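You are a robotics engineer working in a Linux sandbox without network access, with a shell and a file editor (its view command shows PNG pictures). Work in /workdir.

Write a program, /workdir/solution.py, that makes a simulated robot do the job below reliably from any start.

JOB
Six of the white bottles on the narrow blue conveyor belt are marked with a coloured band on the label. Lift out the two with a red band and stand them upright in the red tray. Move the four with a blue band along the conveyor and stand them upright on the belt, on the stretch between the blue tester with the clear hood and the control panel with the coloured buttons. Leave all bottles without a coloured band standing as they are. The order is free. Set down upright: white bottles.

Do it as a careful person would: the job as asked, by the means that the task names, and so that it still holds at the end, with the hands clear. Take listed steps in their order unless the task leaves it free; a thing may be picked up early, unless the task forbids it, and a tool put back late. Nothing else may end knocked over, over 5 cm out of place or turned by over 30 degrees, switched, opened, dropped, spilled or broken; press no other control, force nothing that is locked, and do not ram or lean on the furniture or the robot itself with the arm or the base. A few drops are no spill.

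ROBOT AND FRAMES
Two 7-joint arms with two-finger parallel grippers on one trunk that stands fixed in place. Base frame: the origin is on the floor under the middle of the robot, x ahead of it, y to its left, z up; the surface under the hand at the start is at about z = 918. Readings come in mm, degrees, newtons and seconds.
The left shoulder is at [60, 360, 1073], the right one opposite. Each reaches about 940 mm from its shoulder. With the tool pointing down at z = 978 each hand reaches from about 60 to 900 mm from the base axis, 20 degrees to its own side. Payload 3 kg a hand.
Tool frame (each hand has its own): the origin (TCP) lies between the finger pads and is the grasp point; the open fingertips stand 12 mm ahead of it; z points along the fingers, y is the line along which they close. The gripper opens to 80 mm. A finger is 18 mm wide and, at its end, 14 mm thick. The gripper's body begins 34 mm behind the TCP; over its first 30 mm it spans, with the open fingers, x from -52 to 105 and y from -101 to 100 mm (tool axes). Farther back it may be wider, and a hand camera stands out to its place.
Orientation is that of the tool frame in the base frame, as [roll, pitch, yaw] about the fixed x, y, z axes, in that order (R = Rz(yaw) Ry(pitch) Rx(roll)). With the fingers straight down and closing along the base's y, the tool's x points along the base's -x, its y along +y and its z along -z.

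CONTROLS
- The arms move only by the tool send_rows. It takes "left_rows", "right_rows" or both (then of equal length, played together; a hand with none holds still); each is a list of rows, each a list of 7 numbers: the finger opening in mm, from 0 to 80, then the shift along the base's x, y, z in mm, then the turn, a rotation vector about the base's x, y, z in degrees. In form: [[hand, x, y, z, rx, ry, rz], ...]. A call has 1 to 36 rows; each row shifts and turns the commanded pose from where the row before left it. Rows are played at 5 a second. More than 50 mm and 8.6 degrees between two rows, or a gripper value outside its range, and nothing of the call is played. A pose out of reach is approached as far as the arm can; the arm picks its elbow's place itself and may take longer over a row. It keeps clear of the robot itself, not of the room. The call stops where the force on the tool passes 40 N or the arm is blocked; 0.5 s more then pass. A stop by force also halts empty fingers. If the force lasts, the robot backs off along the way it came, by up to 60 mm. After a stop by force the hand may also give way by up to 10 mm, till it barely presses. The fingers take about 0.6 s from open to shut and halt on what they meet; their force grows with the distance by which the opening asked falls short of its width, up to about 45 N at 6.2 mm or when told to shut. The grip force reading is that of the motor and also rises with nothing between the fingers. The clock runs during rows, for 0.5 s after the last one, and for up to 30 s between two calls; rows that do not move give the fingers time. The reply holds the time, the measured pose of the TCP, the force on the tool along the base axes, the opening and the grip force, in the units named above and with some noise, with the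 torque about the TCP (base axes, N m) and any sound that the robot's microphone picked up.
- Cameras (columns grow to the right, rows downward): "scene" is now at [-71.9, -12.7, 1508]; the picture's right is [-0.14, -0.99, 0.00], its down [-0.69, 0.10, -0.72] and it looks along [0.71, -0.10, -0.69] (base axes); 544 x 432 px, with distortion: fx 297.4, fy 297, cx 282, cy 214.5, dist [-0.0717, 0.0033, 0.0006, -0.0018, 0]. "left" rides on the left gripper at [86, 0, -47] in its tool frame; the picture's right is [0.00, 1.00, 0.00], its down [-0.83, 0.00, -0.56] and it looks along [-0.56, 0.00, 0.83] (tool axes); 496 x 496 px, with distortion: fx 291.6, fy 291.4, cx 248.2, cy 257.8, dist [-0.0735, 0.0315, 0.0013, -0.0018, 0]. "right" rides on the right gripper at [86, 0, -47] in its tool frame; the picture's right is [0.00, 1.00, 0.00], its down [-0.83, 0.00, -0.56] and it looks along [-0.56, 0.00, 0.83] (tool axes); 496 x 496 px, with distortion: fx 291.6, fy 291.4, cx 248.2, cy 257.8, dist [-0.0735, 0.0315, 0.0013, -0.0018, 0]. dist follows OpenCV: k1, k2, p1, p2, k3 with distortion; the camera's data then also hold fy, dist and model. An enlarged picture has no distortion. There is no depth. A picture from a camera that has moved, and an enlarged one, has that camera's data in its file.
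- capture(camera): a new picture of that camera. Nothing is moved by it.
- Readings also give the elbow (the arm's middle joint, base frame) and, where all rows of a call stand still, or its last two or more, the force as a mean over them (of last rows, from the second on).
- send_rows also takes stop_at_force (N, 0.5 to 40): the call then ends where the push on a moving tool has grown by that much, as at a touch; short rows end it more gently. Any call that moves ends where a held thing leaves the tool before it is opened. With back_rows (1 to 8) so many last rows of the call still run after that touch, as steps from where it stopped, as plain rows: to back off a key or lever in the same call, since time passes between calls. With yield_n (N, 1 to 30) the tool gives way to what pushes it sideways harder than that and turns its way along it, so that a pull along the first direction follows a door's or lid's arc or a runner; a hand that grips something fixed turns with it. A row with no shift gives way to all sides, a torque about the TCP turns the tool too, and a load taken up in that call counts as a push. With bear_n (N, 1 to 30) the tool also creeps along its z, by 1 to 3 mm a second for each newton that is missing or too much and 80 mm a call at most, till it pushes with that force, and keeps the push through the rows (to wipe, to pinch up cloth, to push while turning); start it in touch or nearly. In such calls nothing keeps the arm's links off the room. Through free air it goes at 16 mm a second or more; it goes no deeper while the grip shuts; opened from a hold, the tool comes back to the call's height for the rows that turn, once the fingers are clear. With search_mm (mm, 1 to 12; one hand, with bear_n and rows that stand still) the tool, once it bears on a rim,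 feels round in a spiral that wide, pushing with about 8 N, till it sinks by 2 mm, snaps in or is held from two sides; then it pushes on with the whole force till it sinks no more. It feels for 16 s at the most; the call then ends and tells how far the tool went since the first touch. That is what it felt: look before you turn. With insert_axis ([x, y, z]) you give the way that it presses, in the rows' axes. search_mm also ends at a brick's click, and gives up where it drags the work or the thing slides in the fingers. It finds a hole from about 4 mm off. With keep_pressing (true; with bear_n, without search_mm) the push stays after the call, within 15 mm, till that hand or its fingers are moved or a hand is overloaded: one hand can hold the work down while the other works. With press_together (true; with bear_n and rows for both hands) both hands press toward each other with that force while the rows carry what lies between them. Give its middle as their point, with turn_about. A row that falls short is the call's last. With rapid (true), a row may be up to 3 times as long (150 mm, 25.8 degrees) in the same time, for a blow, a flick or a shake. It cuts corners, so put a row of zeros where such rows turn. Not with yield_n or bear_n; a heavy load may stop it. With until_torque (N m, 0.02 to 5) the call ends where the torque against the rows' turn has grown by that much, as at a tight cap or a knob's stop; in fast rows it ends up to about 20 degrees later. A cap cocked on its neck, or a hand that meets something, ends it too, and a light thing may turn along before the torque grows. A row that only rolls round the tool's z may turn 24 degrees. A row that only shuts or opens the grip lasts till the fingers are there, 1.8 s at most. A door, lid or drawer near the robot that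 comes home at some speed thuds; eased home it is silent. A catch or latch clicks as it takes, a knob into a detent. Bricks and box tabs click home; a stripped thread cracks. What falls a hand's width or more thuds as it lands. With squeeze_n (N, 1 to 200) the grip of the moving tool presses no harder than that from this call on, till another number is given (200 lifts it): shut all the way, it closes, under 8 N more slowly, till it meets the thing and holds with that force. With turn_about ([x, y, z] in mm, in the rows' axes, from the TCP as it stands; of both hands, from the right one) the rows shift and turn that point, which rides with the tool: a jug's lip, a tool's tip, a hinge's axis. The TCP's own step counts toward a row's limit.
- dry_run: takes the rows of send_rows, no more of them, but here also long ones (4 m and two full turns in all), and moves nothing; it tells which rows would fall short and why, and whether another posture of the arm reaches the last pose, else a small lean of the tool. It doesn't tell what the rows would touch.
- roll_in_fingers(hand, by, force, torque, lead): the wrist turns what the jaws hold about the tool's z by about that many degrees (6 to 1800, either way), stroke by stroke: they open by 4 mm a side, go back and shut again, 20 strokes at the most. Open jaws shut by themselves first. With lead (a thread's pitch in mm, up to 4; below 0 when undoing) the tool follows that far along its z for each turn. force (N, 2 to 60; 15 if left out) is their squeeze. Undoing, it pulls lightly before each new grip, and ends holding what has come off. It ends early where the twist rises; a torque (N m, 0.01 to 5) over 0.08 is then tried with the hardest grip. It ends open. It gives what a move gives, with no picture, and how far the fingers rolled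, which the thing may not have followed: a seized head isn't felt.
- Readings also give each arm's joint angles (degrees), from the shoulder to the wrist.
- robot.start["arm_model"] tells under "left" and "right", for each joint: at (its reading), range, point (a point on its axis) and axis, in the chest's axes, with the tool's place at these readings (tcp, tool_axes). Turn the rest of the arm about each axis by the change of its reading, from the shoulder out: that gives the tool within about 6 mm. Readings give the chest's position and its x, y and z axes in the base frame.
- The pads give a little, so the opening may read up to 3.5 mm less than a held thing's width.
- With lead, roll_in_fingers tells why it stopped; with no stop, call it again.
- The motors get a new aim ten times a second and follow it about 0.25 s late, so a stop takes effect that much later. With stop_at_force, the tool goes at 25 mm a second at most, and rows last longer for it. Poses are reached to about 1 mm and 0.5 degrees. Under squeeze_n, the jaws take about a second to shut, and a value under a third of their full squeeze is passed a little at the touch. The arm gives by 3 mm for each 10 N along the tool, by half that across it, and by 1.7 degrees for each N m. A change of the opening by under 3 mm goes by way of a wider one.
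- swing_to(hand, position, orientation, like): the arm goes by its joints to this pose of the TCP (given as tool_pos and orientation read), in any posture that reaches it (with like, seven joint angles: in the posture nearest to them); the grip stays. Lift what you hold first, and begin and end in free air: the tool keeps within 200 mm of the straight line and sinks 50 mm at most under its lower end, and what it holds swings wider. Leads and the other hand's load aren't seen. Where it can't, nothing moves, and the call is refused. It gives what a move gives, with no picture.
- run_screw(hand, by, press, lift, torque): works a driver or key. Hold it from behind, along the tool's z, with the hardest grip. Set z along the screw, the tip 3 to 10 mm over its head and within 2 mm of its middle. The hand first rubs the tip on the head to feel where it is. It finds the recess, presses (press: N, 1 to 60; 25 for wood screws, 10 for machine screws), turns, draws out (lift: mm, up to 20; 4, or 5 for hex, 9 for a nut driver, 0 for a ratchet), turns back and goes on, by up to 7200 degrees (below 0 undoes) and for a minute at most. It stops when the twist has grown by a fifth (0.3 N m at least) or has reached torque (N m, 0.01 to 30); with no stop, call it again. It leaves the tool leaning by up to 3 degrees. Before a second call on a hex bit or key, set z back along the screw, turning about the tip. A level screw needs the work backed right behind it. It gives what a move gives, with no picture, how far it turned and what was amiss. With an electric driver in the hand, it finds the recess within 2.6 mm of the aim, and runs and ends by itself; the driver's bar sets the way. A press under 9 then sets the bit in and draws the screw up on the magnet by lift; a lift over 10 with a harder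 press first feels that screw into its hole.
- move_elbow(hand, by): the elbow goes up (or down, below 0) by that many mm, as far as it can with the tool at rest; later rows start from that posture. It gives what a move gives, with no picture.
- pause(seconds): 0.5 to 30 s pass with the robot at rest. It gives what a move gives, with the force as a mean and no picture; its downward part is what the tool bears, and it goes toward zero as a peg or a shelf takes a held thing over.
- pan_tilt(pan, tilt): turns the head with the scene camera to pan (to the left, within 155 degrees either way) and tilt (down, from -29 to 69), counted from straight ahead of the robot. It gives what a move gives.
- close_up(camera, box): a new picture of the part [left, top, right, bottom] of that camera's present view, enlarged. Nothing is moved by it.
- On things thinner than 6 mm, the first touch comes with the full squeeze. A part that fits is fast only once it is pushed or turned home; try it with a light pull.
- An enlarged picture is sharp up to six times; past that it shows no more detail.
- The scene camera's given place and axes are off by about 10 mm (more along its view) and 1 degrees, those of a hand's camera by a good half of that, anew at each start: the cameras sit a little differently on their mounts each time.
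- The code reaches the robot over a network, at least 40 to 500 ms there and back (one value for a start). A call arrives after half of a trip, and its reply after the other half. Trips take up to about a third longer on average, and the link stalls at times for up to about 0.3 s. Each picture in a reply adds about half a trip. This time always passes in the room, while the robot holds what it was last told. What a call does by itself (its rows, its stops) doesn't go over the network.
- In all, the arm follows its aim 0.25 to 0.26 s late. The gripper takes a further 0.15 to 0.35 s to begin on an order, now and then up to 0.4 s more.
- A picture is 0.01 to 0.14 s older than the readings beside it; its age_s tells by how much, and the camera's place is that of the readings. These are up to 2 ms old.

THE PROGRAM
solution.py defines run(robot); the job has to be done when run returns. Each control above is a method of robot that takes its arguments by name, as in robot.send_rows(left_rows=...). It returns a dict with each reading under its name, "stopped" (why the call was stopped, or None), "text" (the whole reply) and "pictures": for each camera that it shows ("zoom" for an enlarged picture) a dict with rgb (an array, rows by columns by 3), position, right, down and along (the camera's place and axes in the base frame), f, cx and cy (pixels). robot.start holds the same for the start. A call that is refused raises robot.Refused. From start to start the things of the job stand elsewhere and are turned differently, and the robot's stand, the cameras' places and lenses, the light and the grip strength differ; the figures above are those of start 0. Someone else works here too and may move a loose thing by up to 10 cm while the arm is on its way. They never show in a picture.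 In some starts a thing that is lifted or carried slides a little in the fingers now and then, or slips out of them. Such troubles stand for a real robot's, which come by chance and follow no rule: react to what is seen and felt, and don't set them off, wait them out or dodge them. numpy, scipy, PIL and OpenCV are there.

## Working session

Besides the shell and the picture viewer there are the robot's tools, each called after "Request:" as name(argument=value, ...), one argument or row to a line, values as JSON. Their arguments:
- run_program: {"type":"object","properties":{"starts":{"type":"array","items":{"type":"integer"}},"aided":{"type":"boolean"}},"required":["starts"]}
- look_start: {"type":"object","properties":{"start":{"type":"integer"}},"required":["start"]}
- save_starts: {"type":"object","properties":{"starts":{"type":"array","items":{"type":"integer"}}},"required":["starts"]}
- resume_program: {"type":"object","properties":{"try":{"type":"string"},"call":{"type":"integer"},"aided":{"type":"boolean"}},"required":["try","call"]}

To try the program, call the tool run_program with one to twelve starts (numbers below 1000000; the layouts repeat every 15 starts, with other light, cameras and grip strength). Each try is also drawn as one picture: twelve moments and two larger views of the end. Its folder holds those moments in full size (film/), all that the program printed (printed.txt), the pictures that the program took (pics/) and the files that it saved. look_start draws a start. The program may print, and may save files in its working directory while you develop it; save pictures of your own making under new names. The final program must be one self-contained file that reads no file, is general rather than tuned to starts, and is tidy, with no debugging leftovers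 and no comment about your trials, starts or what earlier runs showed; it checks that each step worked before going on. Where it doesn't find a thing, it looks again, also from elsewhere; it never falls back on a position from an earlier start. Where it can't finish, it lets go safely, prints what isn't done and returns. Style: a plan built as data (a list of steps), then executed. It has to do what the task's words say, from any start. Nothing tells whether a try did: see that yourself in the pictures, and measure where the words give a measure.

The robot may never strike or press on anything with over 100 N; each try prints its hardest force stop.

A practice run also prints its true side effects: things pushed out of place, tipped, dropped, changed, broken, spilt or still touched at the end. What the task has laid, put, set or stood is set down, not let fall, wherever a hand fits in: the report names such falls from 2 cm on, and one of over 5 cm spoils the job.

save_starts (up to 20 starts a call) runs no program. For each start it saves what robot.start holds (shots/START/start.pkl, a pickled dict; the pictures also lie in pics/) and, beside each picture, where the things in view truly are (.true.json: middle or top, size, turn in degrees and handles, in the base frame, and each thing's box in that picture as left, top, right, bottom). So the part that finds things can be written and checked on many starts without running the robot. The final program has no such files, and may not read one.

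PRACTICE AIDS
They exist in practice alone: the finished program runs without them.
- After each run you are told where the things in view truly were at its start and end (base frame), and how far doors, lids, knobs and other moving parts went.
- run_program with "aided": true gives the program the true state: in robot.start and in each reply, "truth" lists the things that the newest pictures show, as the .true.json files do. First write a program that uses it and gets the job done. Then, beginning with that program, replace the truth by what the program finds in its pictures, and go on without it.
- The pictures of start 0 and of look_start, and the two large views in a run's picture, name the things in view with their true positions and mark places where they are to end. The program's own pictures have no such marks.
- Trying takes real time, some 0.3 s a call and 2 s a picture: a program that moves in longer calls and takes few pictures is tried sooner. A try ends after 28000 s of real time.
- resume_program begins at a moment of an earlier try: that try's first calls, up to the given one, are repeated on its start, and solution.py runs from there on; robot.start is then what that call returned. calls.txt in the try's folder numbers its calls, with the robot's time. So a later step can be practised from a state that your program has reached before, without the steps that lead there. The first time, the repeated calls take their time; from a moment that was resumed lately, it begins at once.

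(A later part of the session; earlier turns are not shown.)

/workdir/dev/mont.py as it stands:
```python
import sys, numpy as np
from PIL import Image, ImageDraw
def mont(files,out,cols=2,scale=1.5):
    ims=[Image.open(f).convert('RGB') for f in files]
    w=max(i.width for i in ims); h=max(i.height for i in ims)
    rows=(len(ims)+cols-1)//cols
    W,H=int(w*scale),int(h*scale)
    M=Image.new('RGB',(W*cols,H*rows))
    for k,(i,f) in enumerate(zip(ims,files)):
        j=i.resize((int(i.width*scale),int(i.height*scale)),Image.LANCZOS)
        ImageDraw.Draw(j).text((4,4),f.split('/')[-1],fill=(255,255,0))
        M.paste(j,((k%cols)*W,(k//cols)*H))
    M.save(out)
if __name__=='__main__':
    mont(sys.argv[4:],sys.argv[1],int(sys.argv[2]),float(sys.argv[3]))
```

View /workdir/dev/a.png

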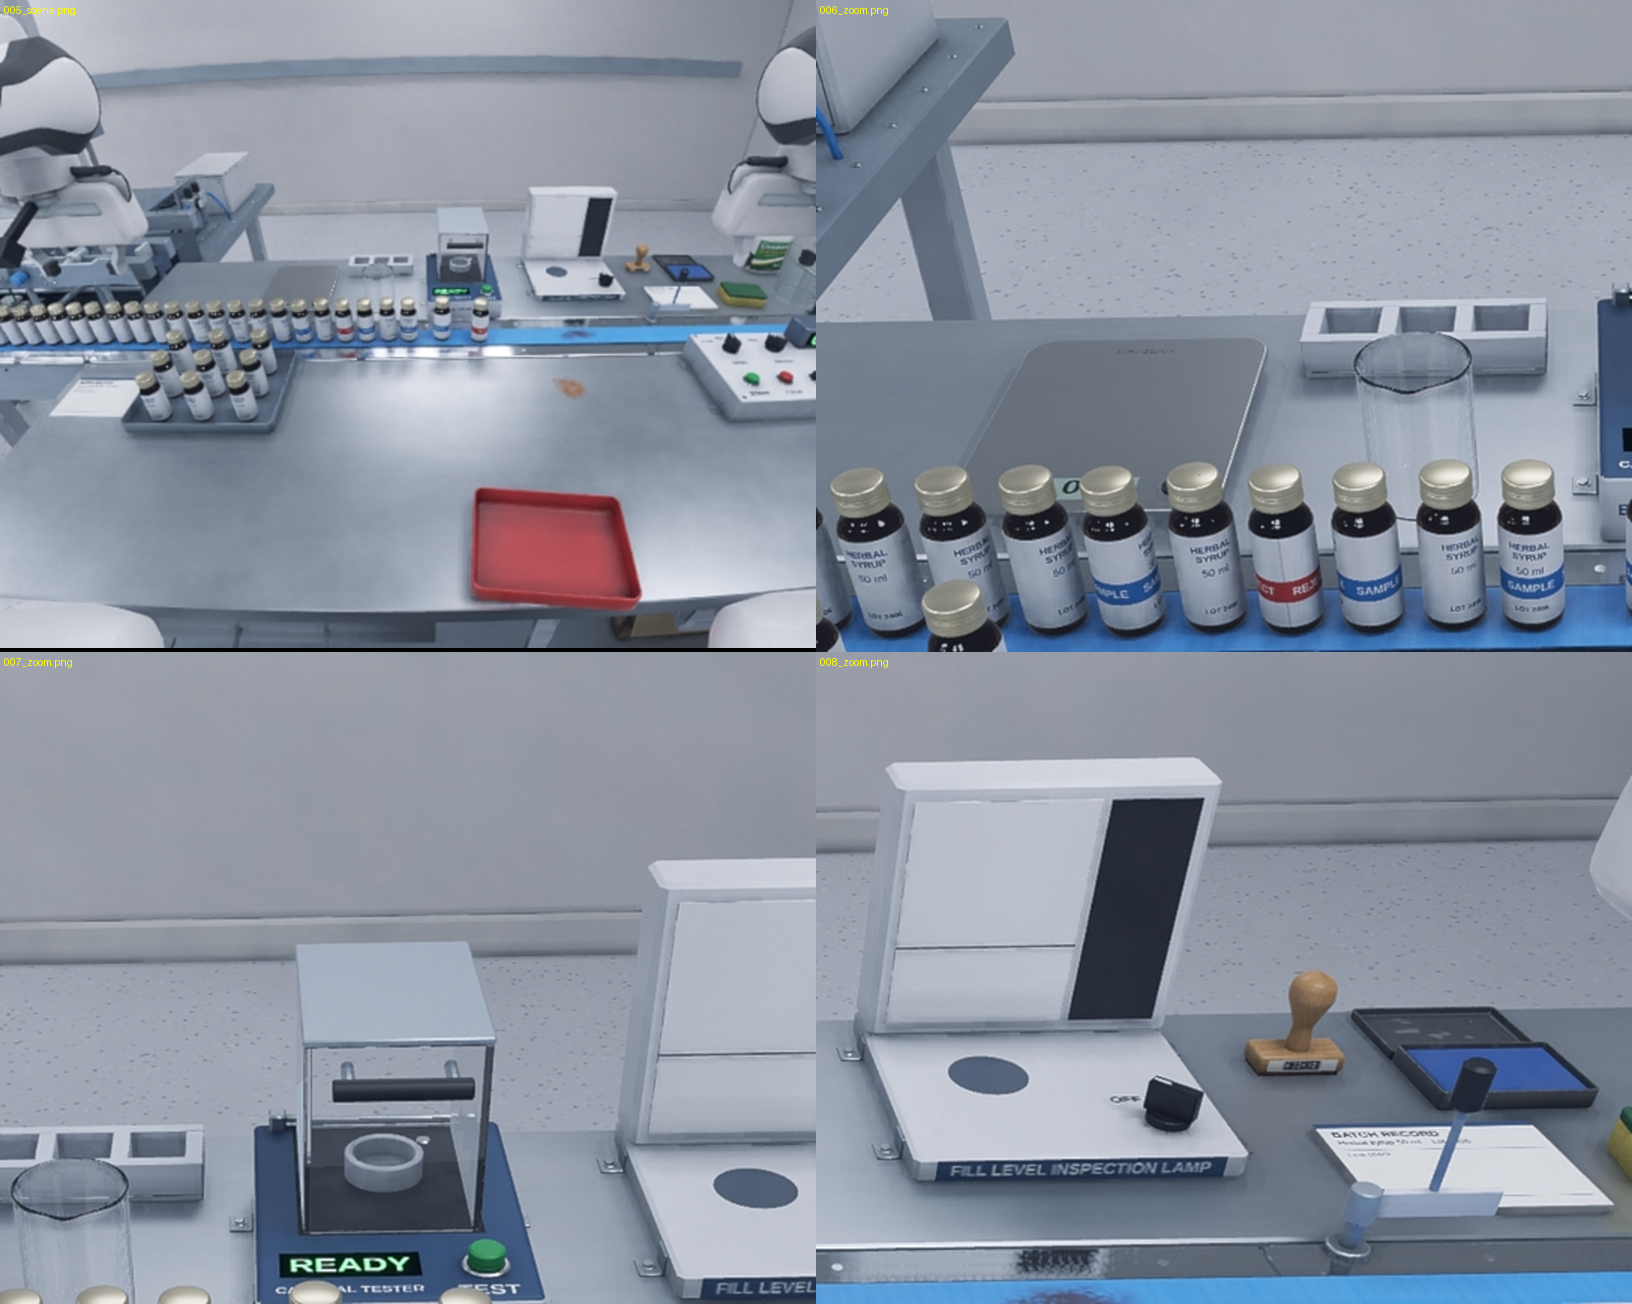

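View /workdir/dev/b.png

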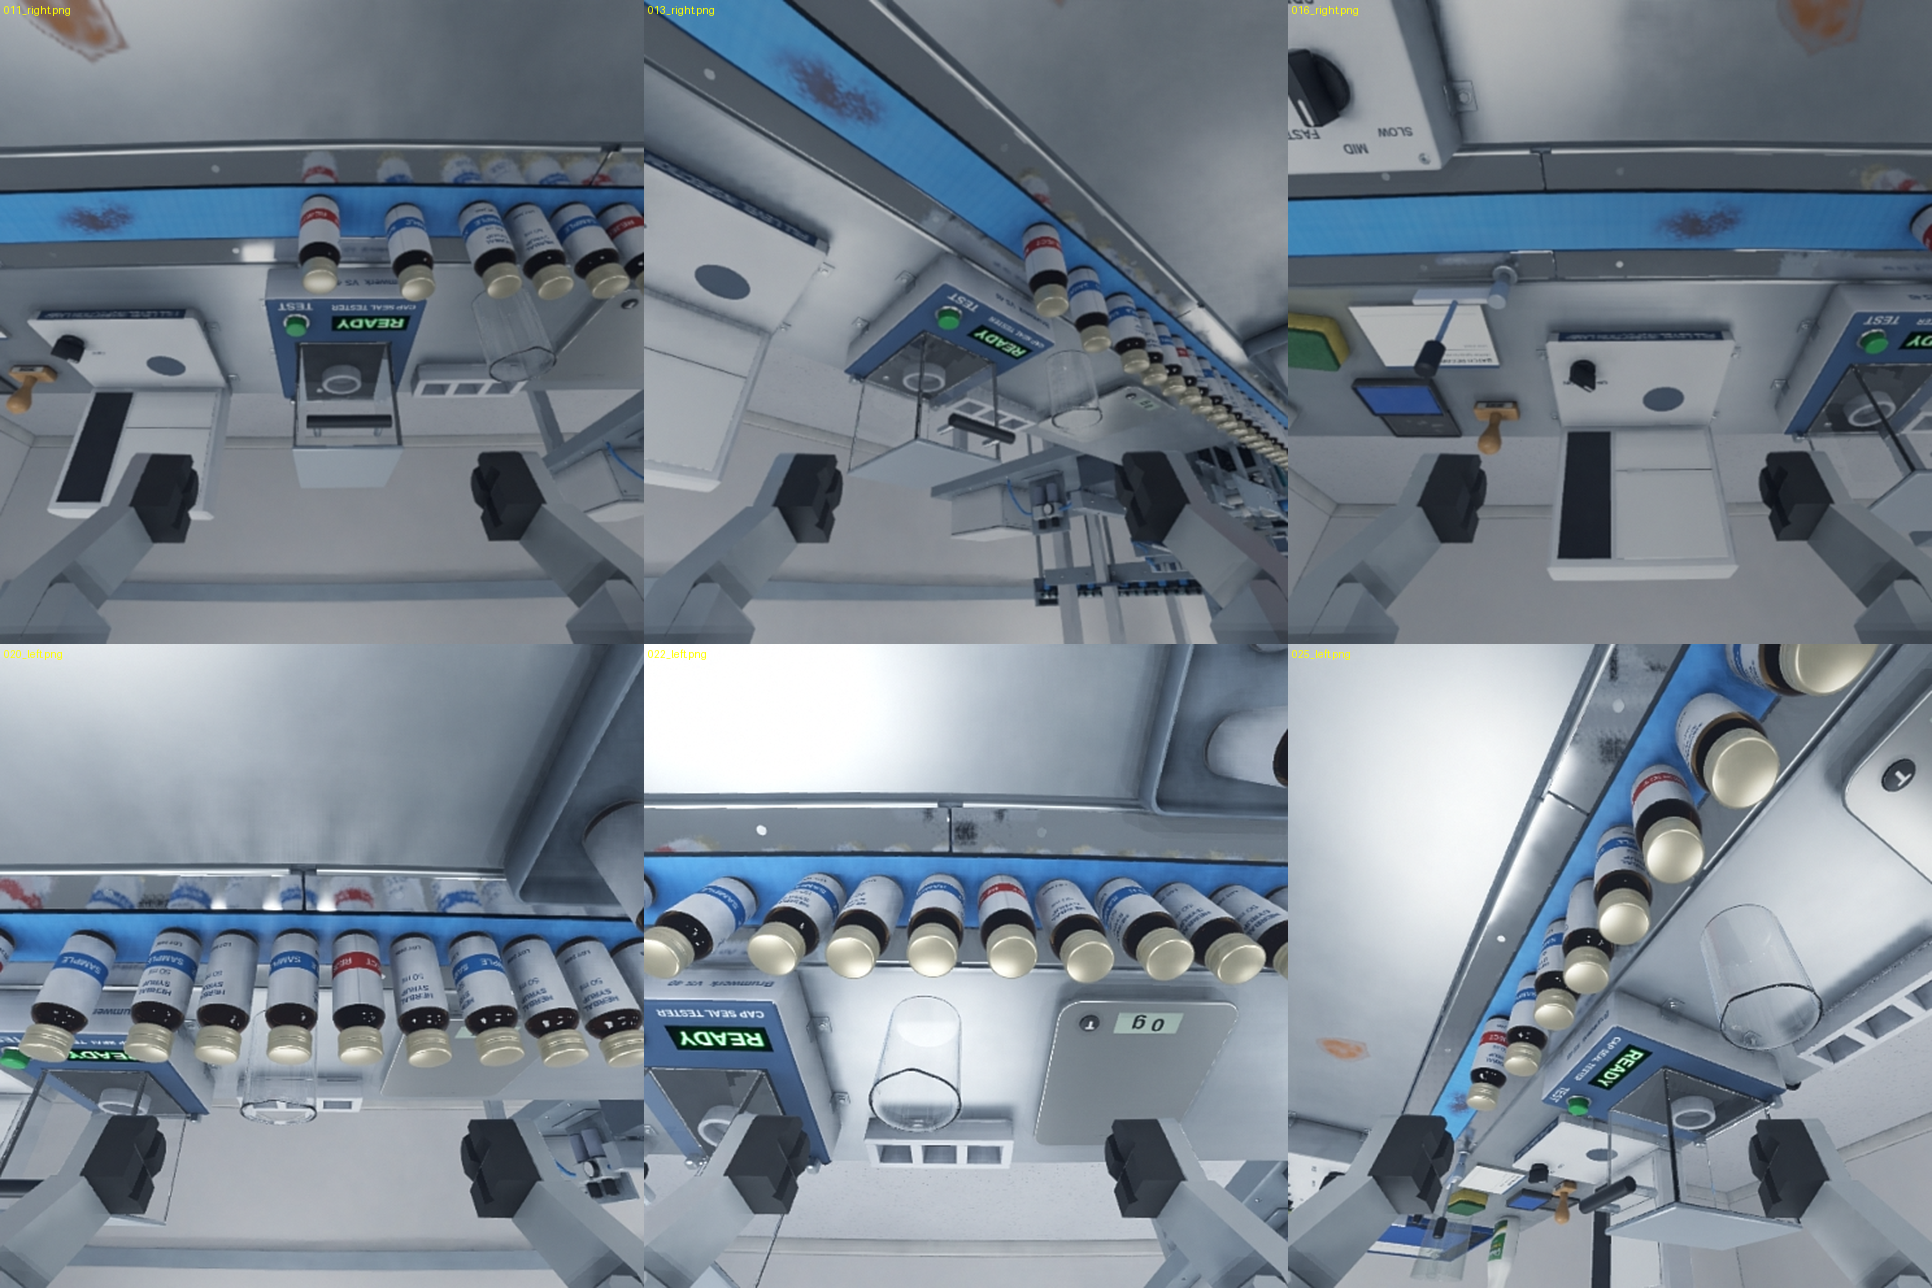

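```bash
cd /workdir; cat > dev/cam.py <<'EOF'
import numpy as np, json, cv2
from PIL import Image
class Cam:
    def __init__(s,p):
        s.rgb=p.get('rgb'); s.pos=np.array(p['position'],float)
        R=np.array([p['right'],p['down'],p['along']],float); U,_,V=np.linalg.svd(R); s.R=U@V
        s.K=np.array([[p['f'],0,p['cx']],[0,p.get('fy',p['f']),p['cy']],[0,0,1.]]); s.d=np.array(p.get('dist',[0]*5),float)
    def proj(s,P):
        Q=(np.atleast_2d(P)-s.pos)@s.R.T
        return cv2.projectPoints(Q,np.zeros(3),np.zeros(3),s.K,s.d)[0].reshape(-1,2)
    def ray(s,uv):
        n=cv2.undistortPoints(np.array(uv,float).reshape(-1,1,2),s.K,s.d).reshape(-1,2)
        r=np.c_[n,np.ones(len(n))]@s.R
        return r/np.linalg.norm(r,axis=1,keepdims=True)
    def hit(s,uv,z):
        r=s.ray(uv); return s.pos+r*((z-s.pos[2])/r[:,2:3])
def load(f):
    p=json.load(open(f+'.json')); p['rgb']=np.array(Image.open(f+'.png').convert('RGB')); return Cam(p)
def tri(obs):
    A=np.zeros((3,3));b=np.zeros(3)
    for c,uv in obs:
        r=c.ray(uv)[0]; M=np.eye(3)-np.outer(r,r); A+=M; b+=M@c.pos
    X=np.linalg.solve(A,b)
    return X.round(0),[np.linalg.norm(c.proj(X)[0]-uv).round(1) for c,uv in obs]
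EOF
cat > dev/tri1.py <<'EOF'
import sys; sys.path.insert(0,'dev')
from cam import *
P='runs/003_start0/pics/'
A={0:('005_scene',0,0),1:('006_zoom',816,0),2:('007_zoom',0,652),3:('008_zoom',816,652)}
def a(k,x,y): n,ox,oy=A[k]; return load(P+n),np.array([(x-ox)/1.5,(y-oy)/1.5])
B=['011_right','013_right','016_right','020_left','022_left','025_left']
def b(k,x,y): return load(P+B[k]),np.array([(x-644*(k%3))/1.3,(y-644*(k//3))/1.3])
print('button',tri([a(2,487,1252),b(0,295,328),b(1,947,320),b(2,1874,345),b(5,1577,1107)]))
print('hood top front right',tri([a(2,496,1043),b(0,292,448),b(1,917,442),b(5,1611,1219)]))
print('hood top front left',tri([a(2,302,1045),b(0,403,447),b(1,998,458),b(5,1675,1204)]))
print('hood top back right',tri([a(2,469,942),b(0,300,487),b(1,848,470)]))
print('handle right',tri([a(2,474,1088),b(0,306,421),b(1,950,417),b(5,1583,1207)]))
print('handle left',tri([a(2,333,1090),b(0,391,421),b(1,1013,437),b(5,1632,1184)]))
print('beaker top centre',tri([a(1,1413,362),a(2,70,1188),b(0,522,363),b(1,1077,418),b(4,916,1099),b(5,1770,1017)]))
print('tester base front right top',tri([b(0,268,298),b(1,941,285),b(5,1541,1106)]))
print('tester base front left top',tri([b(0,425,297),b(1,1056,342),b(4,778,1002),b(5,1620,1028)]))
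print('gate knob',tri([a(3,1478,1066),b(2,1427,372)]))
print('gate post top',tri([a(3,1365,1190),b(2,1498,299)]))
print('lamp top left front',tri([a(3,905,790),b(2,1737,563),b(0,213,509)]))
print('lamp base front left',tri([a(3,918,1162),b(2,1733,340),b(0,190,318)]))
print('panel corner',tri([a(0,686,336),b(2,1438,171)]))
print('dial',tri([a(0,731,343),b(2,1310,88)]))
c,uv=b(2,1438,171); print(c.hit(uv,960), c.hit(b(2,1456,150)[1],918))
EOF
python3 dev/tri1.py
```

```text
button (array([ 819., -139.,  983.]), [np.float64(19.5), np.float64(7.6), np.float64(3.8), np.float64(3.9), np.float64(2.5)])
hood top front right (array([ 864., -137., 1095.]), [np.float64(25.1), np.float64(7.3), np.float64(6.1), np.float64(6.9)])
hood top front left (array([ 862.,  -31., 1096.]), [np.float64(19.3), np.float64(7.5), np.float64(8.2), np.float64(1.9)])
hood top back right (array([1001., -139., 1101.]), [np.float64(25.4), np.float64(7.6), np.float64(9.7)])
handle right (array([ 827., -125., 1085.]), [np.float64(22.2), np.float64(10.0), np.float64(7.6), np.float64(1.4)])
handle left (array([ 829.,  -45., 1084.]), [np.float64(20.2), np.float64(7.7), np.float64(7.5), np.float64(3.4)])
beaker top centre (array([ 849.,  109., 1015.]), [np.float64(11.9), np.float64(12.2), np.float64(7.5), np.float64(5.3), np.float64(4.3), np.float64(4.0)])
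tester base front right top (array([ 787., -161.,  970.]), [np.float64(6.4), np.float64(3.9), np.float64(4.1)])
tester base front left top (array([791.,   2., 964.]), [np.float64(2.6), np.float64(4.2), np.float64(3.4), np.float64(6.1)])
gate knob (array([ 654., -477., 1142.]), [np.float64(17.7), np.float64(26.9)])
gate post top (array([ 709., -482., 1034.]), [np.float64(10.9), np.float64(10.2)])
lamp top left front (array([1042., -264., 1122.]), [np.float64(30.4), np.float64(9.3), np.float64(11.8)])
lamp base front left (array([ 848., -268.,  948.]), [np.float64(16.6), np.float64(3.7), np.float64(9.8)])
panel corner (array([ 637., -518.,  998.]), [np.float64(4.7), np.float64(18.3)])
dial (array([ 590., -575., 1010.]), [np.float64(7.5), np.float64(40.4)])
[[ 656.51677652 -523.16841515  960.        ]] [[ 655.62796304 -522.66441862  918.        ]]
```

```bash
cd /workdir; cat > dev/g1.py <<'EOF'
import pickle, numpy as np, cv2
from PIL import Image
tiles=[]
for i in [0,3,5,7,9,12]:
    im=pickle.load(open(f'shots/{i}/start.pkl','rb'))['pictures']['left']['rgb']
    f=im.astype(np.float32)+8
    L=np.log(f)
    g=(L[...,0]+L[...,1])/2-L[...,2]
    med=np.median(g)
    print(i,med,np.median(im.reshape(-1,3),0))
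    v=np.clip((g-med)*500+60,0,255).astype(np.uint8)
    tiles.append(np.vstack([im,np.dstack([v]*3)]))
Image.fromarray(np.hstack(tiles[:4])).save('dev/a.png')
EOF
python3 dev/g1.py; pip list 2>/dev/null | head -50
```

```text
0 -0.10061741 [128. 137. 147.]
3 -0.15224028 [158. 168. 190.]
5 -0.117383 [147. 158. 174.]
7 -0.05362463 [158. 165. 172.]
9 -0.08887291 [153. 163. 174.]
12 -0.066765785 [109. 113. 120.]
```

View /workdir/dev/a.png

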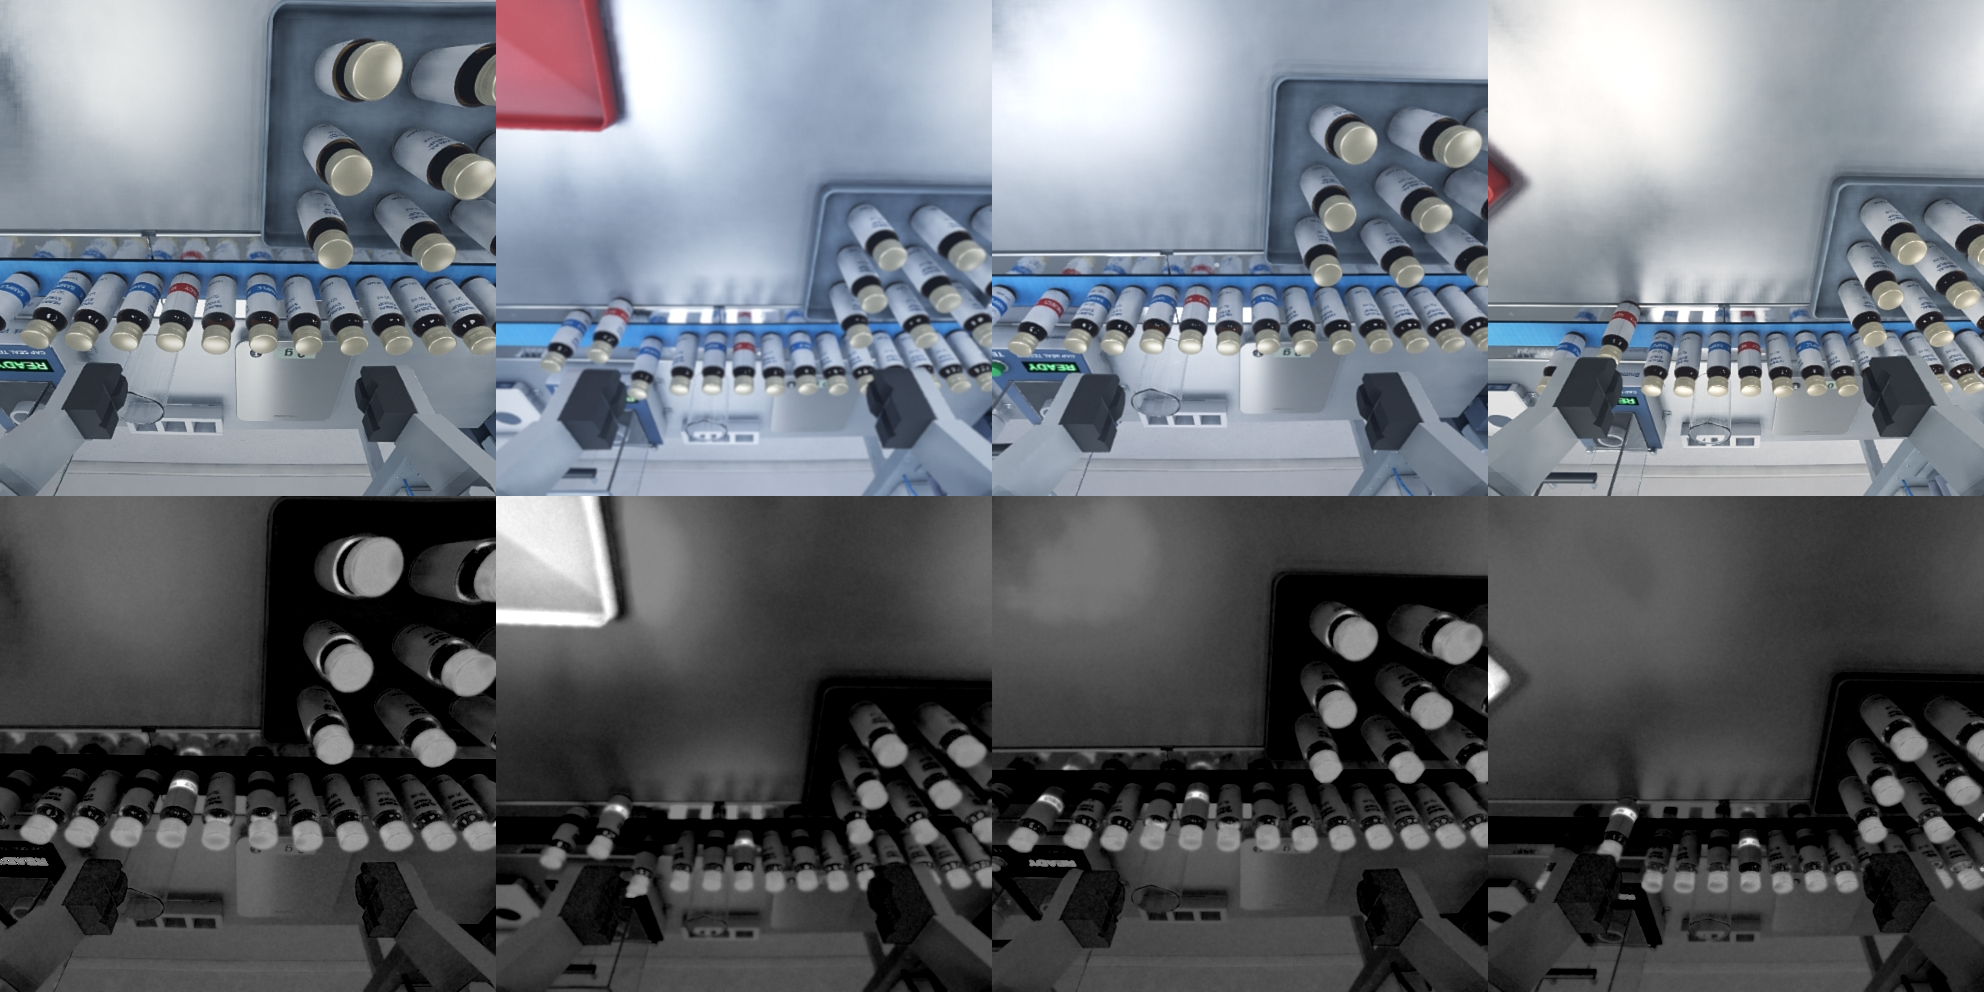

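```bash
cd /workdir; cat > solution.py <<'EOF'
import numpy as np, pickle, time
from scipy.spatial.transform import Rotation as Rot
def run(robot):
    st = robot.start
    cur = {h:(np.array(st[h+'_tool_pos']), Rot.from_euler('xyz', st[h+'_orientation'], degrees=True)) for h in ('left','right')}
    log=[]
    def go(h,p,R,g=80):
        p0,R0=cur[h]; p=np.array(p,float)
        d=p-p0; rv=(R*R0.inv()).as_rotvec(degrees=True)
        n=int(max(np.linalg.norm(d)/35,np.linalg.norm(rv)/7))+1
        r=robot.send_rows(**{h+'_rows':[[g,*(d/n),*(rv/n)]]*n+[[g,0,0,0,0,0,0]]*2})
        print(h,p,r[h+'_tool_pos'],r['stopped'])
        cur[h]=(p,R)
        return r
    def down(yaw,lean=0):
        return Rot.from_euler('z',yaw,degrees=True)*Rot.from_euler('y',-lean,degrees=True)*Rot.from_euler('xyz',[180,0,180],degrees=True)
    def cap(c):
        r=robot.capture(camera=c); log.append(r); return r
    def zoom(c,b):
        r=robot.close_up(camera=c,box=b); log.append(r); return r
    go('left',[450,450,1250],down(0)); go('right',[450,-450,1250],down(0))
    for p,y,l in (([600,-100,1200],0,10),([650,-100,1150],50,10),([700,-50,1160],80,0),([700,-100,1150],0,0),([680,0,1150],-40,0),([600,-50,1060],0,25),([650,-400,1200],0,10),([650,-400,1150],-50,10),([700,-500,1200],50,10),([550,-400,1200],-70,10),([600,-330,1050],-30,30)):
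        go('right',p,down(y,l)); cap('right')
    go('right',[600,-50,1030],down(0,30)); cap('right'); zoom('right',[148,148,348,348])
    go('right',[450,-100,1150],down(0,0)); cap('right'); zoom('right',[40,330,200,490])
    robot.pan_tilt(pan=-10,tilt=35)
    cap('scene'); zoom('scene',[172,130,372,290])
    go('right',[450,-100,1150],down(90,0)); zoom('scene',[172,130,372,290])
    go('right',[450,-100,1150],down(90,0),g=28); zoom('scene',[172,130,372,290]); cap('right')
    go('right',[450,-100,1200],down(-90,0),g=28) if False else None
    pickle.dump(log,open('log.pkl','wb'))
EOF
```

```text
(no output)
```

Request:
run_program(
  starts=[0],
  aided=true,
)

```text
start 0: the program ran to its end; ended at 72 s after 38 calls; force stops 0; side effects: none; picture: runs/004_start0/film.png
truly, at the start (base frame, mm): reject bottle middle [720.0, 178.0, 966.0], turned 90.0 degrees; red reject tray top [249.0, -150.0, 921.0], turned -96.0 degrees; reject bottle middle [714.0, -106.0, 966.0], turned 177.0 degrees; sample bottle middle [723.0, -27.0, 966.0], turned 120.0 degrees; belt's infeed stretch top [720.0, -330.0, 920.0], turned 0.0 degrees; sample bottle middle [720.0, 43.0, 966.0], turned -90.0 degrees; sample bottle middle [720.0, 133.0, 966.0], turned 180.0 degrees; sample bottle middle [720.0, 268.0, 966.0], turned 0.0 degrees; gold cap middle [554.0, 318.0, 1011.0], turned -96.0 degrees; gold cap middle [615.0, 318.0, 1011.0], turned -113.0 degrees; gold cap middle [496.0, 321.0, 1011.0], turned -89.0 degrees; gold cap middle [720.0, 268.0, 1009.0], turned 0.0 degrees; gold cap middle [722.0, 222.0, 1009.0], turned -63.0 degrees; white bottle middle [554.0, 318.0, 968.0], turned -96.0 degrees; white bottle middle [615.0, 318.0, 968.0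], turned -113.0 degrees; gold cap middle [616.0, 400.0, 1011.0], turned -90.0 degrees
truly, at the end (base frame, mm): reject bottle middle [720.0, 178.0, 966.0], turned 90.0 degrees; red reject tray top [249.0, -150.0, 921.0], turned -96.0 degrees; reject bottle middle [714.0, -106.0, 966.0], turned 177.0 degrees; sample bottle middle [723.0, -27.0, 966.0], turned 120.0 degrees; belt's infeed stretch top [720.0, -330.0, 920.0], turned 0.0 degrees; sample bottle middle [720.0, 43.0, 966.0], turned -90.0 degrees; sample bottle middle [720.0, 133.0, 966.0], turned 180.0 degrees; sample bottle middle [720.0, 268.0, 966.0], turned 0.0 degrees; gold cap middle [496.0, 478.0, 1011.0], turned -87.0 degrees; gold cap middle [497.0, 401.0, 1011.0], turned -103.0 degrees; gold cap middle [554.0, 482.0, 1011.0], turned -112.0 degrees; gold cap middle [555.0, 402.0, 1011.0], turned -70.0 degrees; gold cap middle [496.0, 321.0, 1011.0], turned -89.0 degrees; gold cap middle [554.0, 318.0, 1011.0], turned -96.0 degrees; gold cap middle [616.0, 481.0, 1011.0], turned -104.0 degrees; white bottle middle [496.0, 478.0, 968.0], turned -87.0 degrees
truly, parts that move: test button slides from 0 (shut) to 4 (open) mm: -0 at the start, -0 to -0 on the way, -0 at the end; tester hood turns from 0 (shut) to 95 (open) degrees: -0 at the start, -0 to -0 on the way, -0 at the end; speed dial turns from 0 (shut) to 90 (open) degrees: 45 at the start, 45 to 45 on the way, 45 at the end; stop gate turns from 0 (shut) to 90 (open) degrees: 0 at the start, 0 to 0 on the way, 0 at the end; start button slides from 0 (shut) to 4 (open) mm: -0 at the start, -0 to -0 on the way, -0 at the end; direction switch turns from 0 (shut) to 90 (open) degrees: 0 at the start, 0 to 0 on the way, 0 at the end
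left [ 450.  450. 1250.] [450.6, 448.7, 1250.0] None
right [ 450. -450. 1250.] [449.4, -450.7, 1249.5] None
right [ 600. -100. 1200.] [600.2, -99.7, 1200.8] None
right [ 650. -100. 1150.] [649.2, -100.4, 1149.8] None
right [ 700.  -50. 1160.] [698.6, -50.1, 1160.8] None
right [ 700. -100. 1150.] [699.3, -100.5, 1150.9] None
right [ 680.    0. 1150.] [679.3, -1.3, 1151.1] None
right [ 600.  -50. 1060.] [599.8, -50.8, 1060.8] None
right [ 650. -400. 1200.] [647.7, -400.0, 1200.3] None
right [ 650. -400. 1150.] [648.7, -400.3, 1150.3] None
right [ 700. -500. 1200.] [698.6, -500.5, 1200.1] None
right [ 550. -400. 1200.] [549.1, -400.2, 1200.2] None
right [ 600. -330. 1050.] [597.5, -329.3, 1049.8] None
right [ 600.  -50. 1030.] [599.1, -50.2, 1031.1] None
right [ 450. -100. 1150.] [447.6, -100.0, 1150.6] None
right [ 450. -100. 1150.] [448.7, -99.9, 1150.4] None
right [ 450. -100. 1150.] [448.7, -99.9, 1150.4] None
```

```bash
cd /workdir; P=runs/004_start0/pics; ls $P/*.png; F=($(ls $P/*.png | grep -v 000_)); python3 dev/mont.py dev/a.png 4 1.0 ${F[@]:0:12};  python3 dev/mont.py dev/b.png 3 1.2 ${F[@]:12:9}
```

```text
runs/004_start0/pics/000_left.png
runs/004_start0/pics/000_right.png
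runs/004_start0/pics/000_scene.png
runs/004_start0/pics/005_right.png
runs/004_start0/pics/008_right.png
runs/004_start0/pics/010_right.png
runs/004_start0/pics/013_right.png
runs/004_start0/pics/015_right.png
runs/004_start0/pics/018_right.png
runs/004_start0/pics/020_right.png
runs/004_start0/pics/023_right.png
runs/004_start0/pics/026_right.png
runs/004_start0/pics/029_right.png
runs/004_start0/pics/031_right.png
runs/004_start0/pics/034_right.png
runs/004_start0/pics/035_zoom.png
runs/004_start0/pics/037_right.png
runs/004_start0/pics/038_zoom.png
runs/004_start0/pics/041_scene.png
runs/004_start0/pics/042_zoom.png
runs/004_start0/pics/044_zoom.png
runs/004_start0/pics/047_zoom.png
runs/004_start0/pics/048_right.png
```

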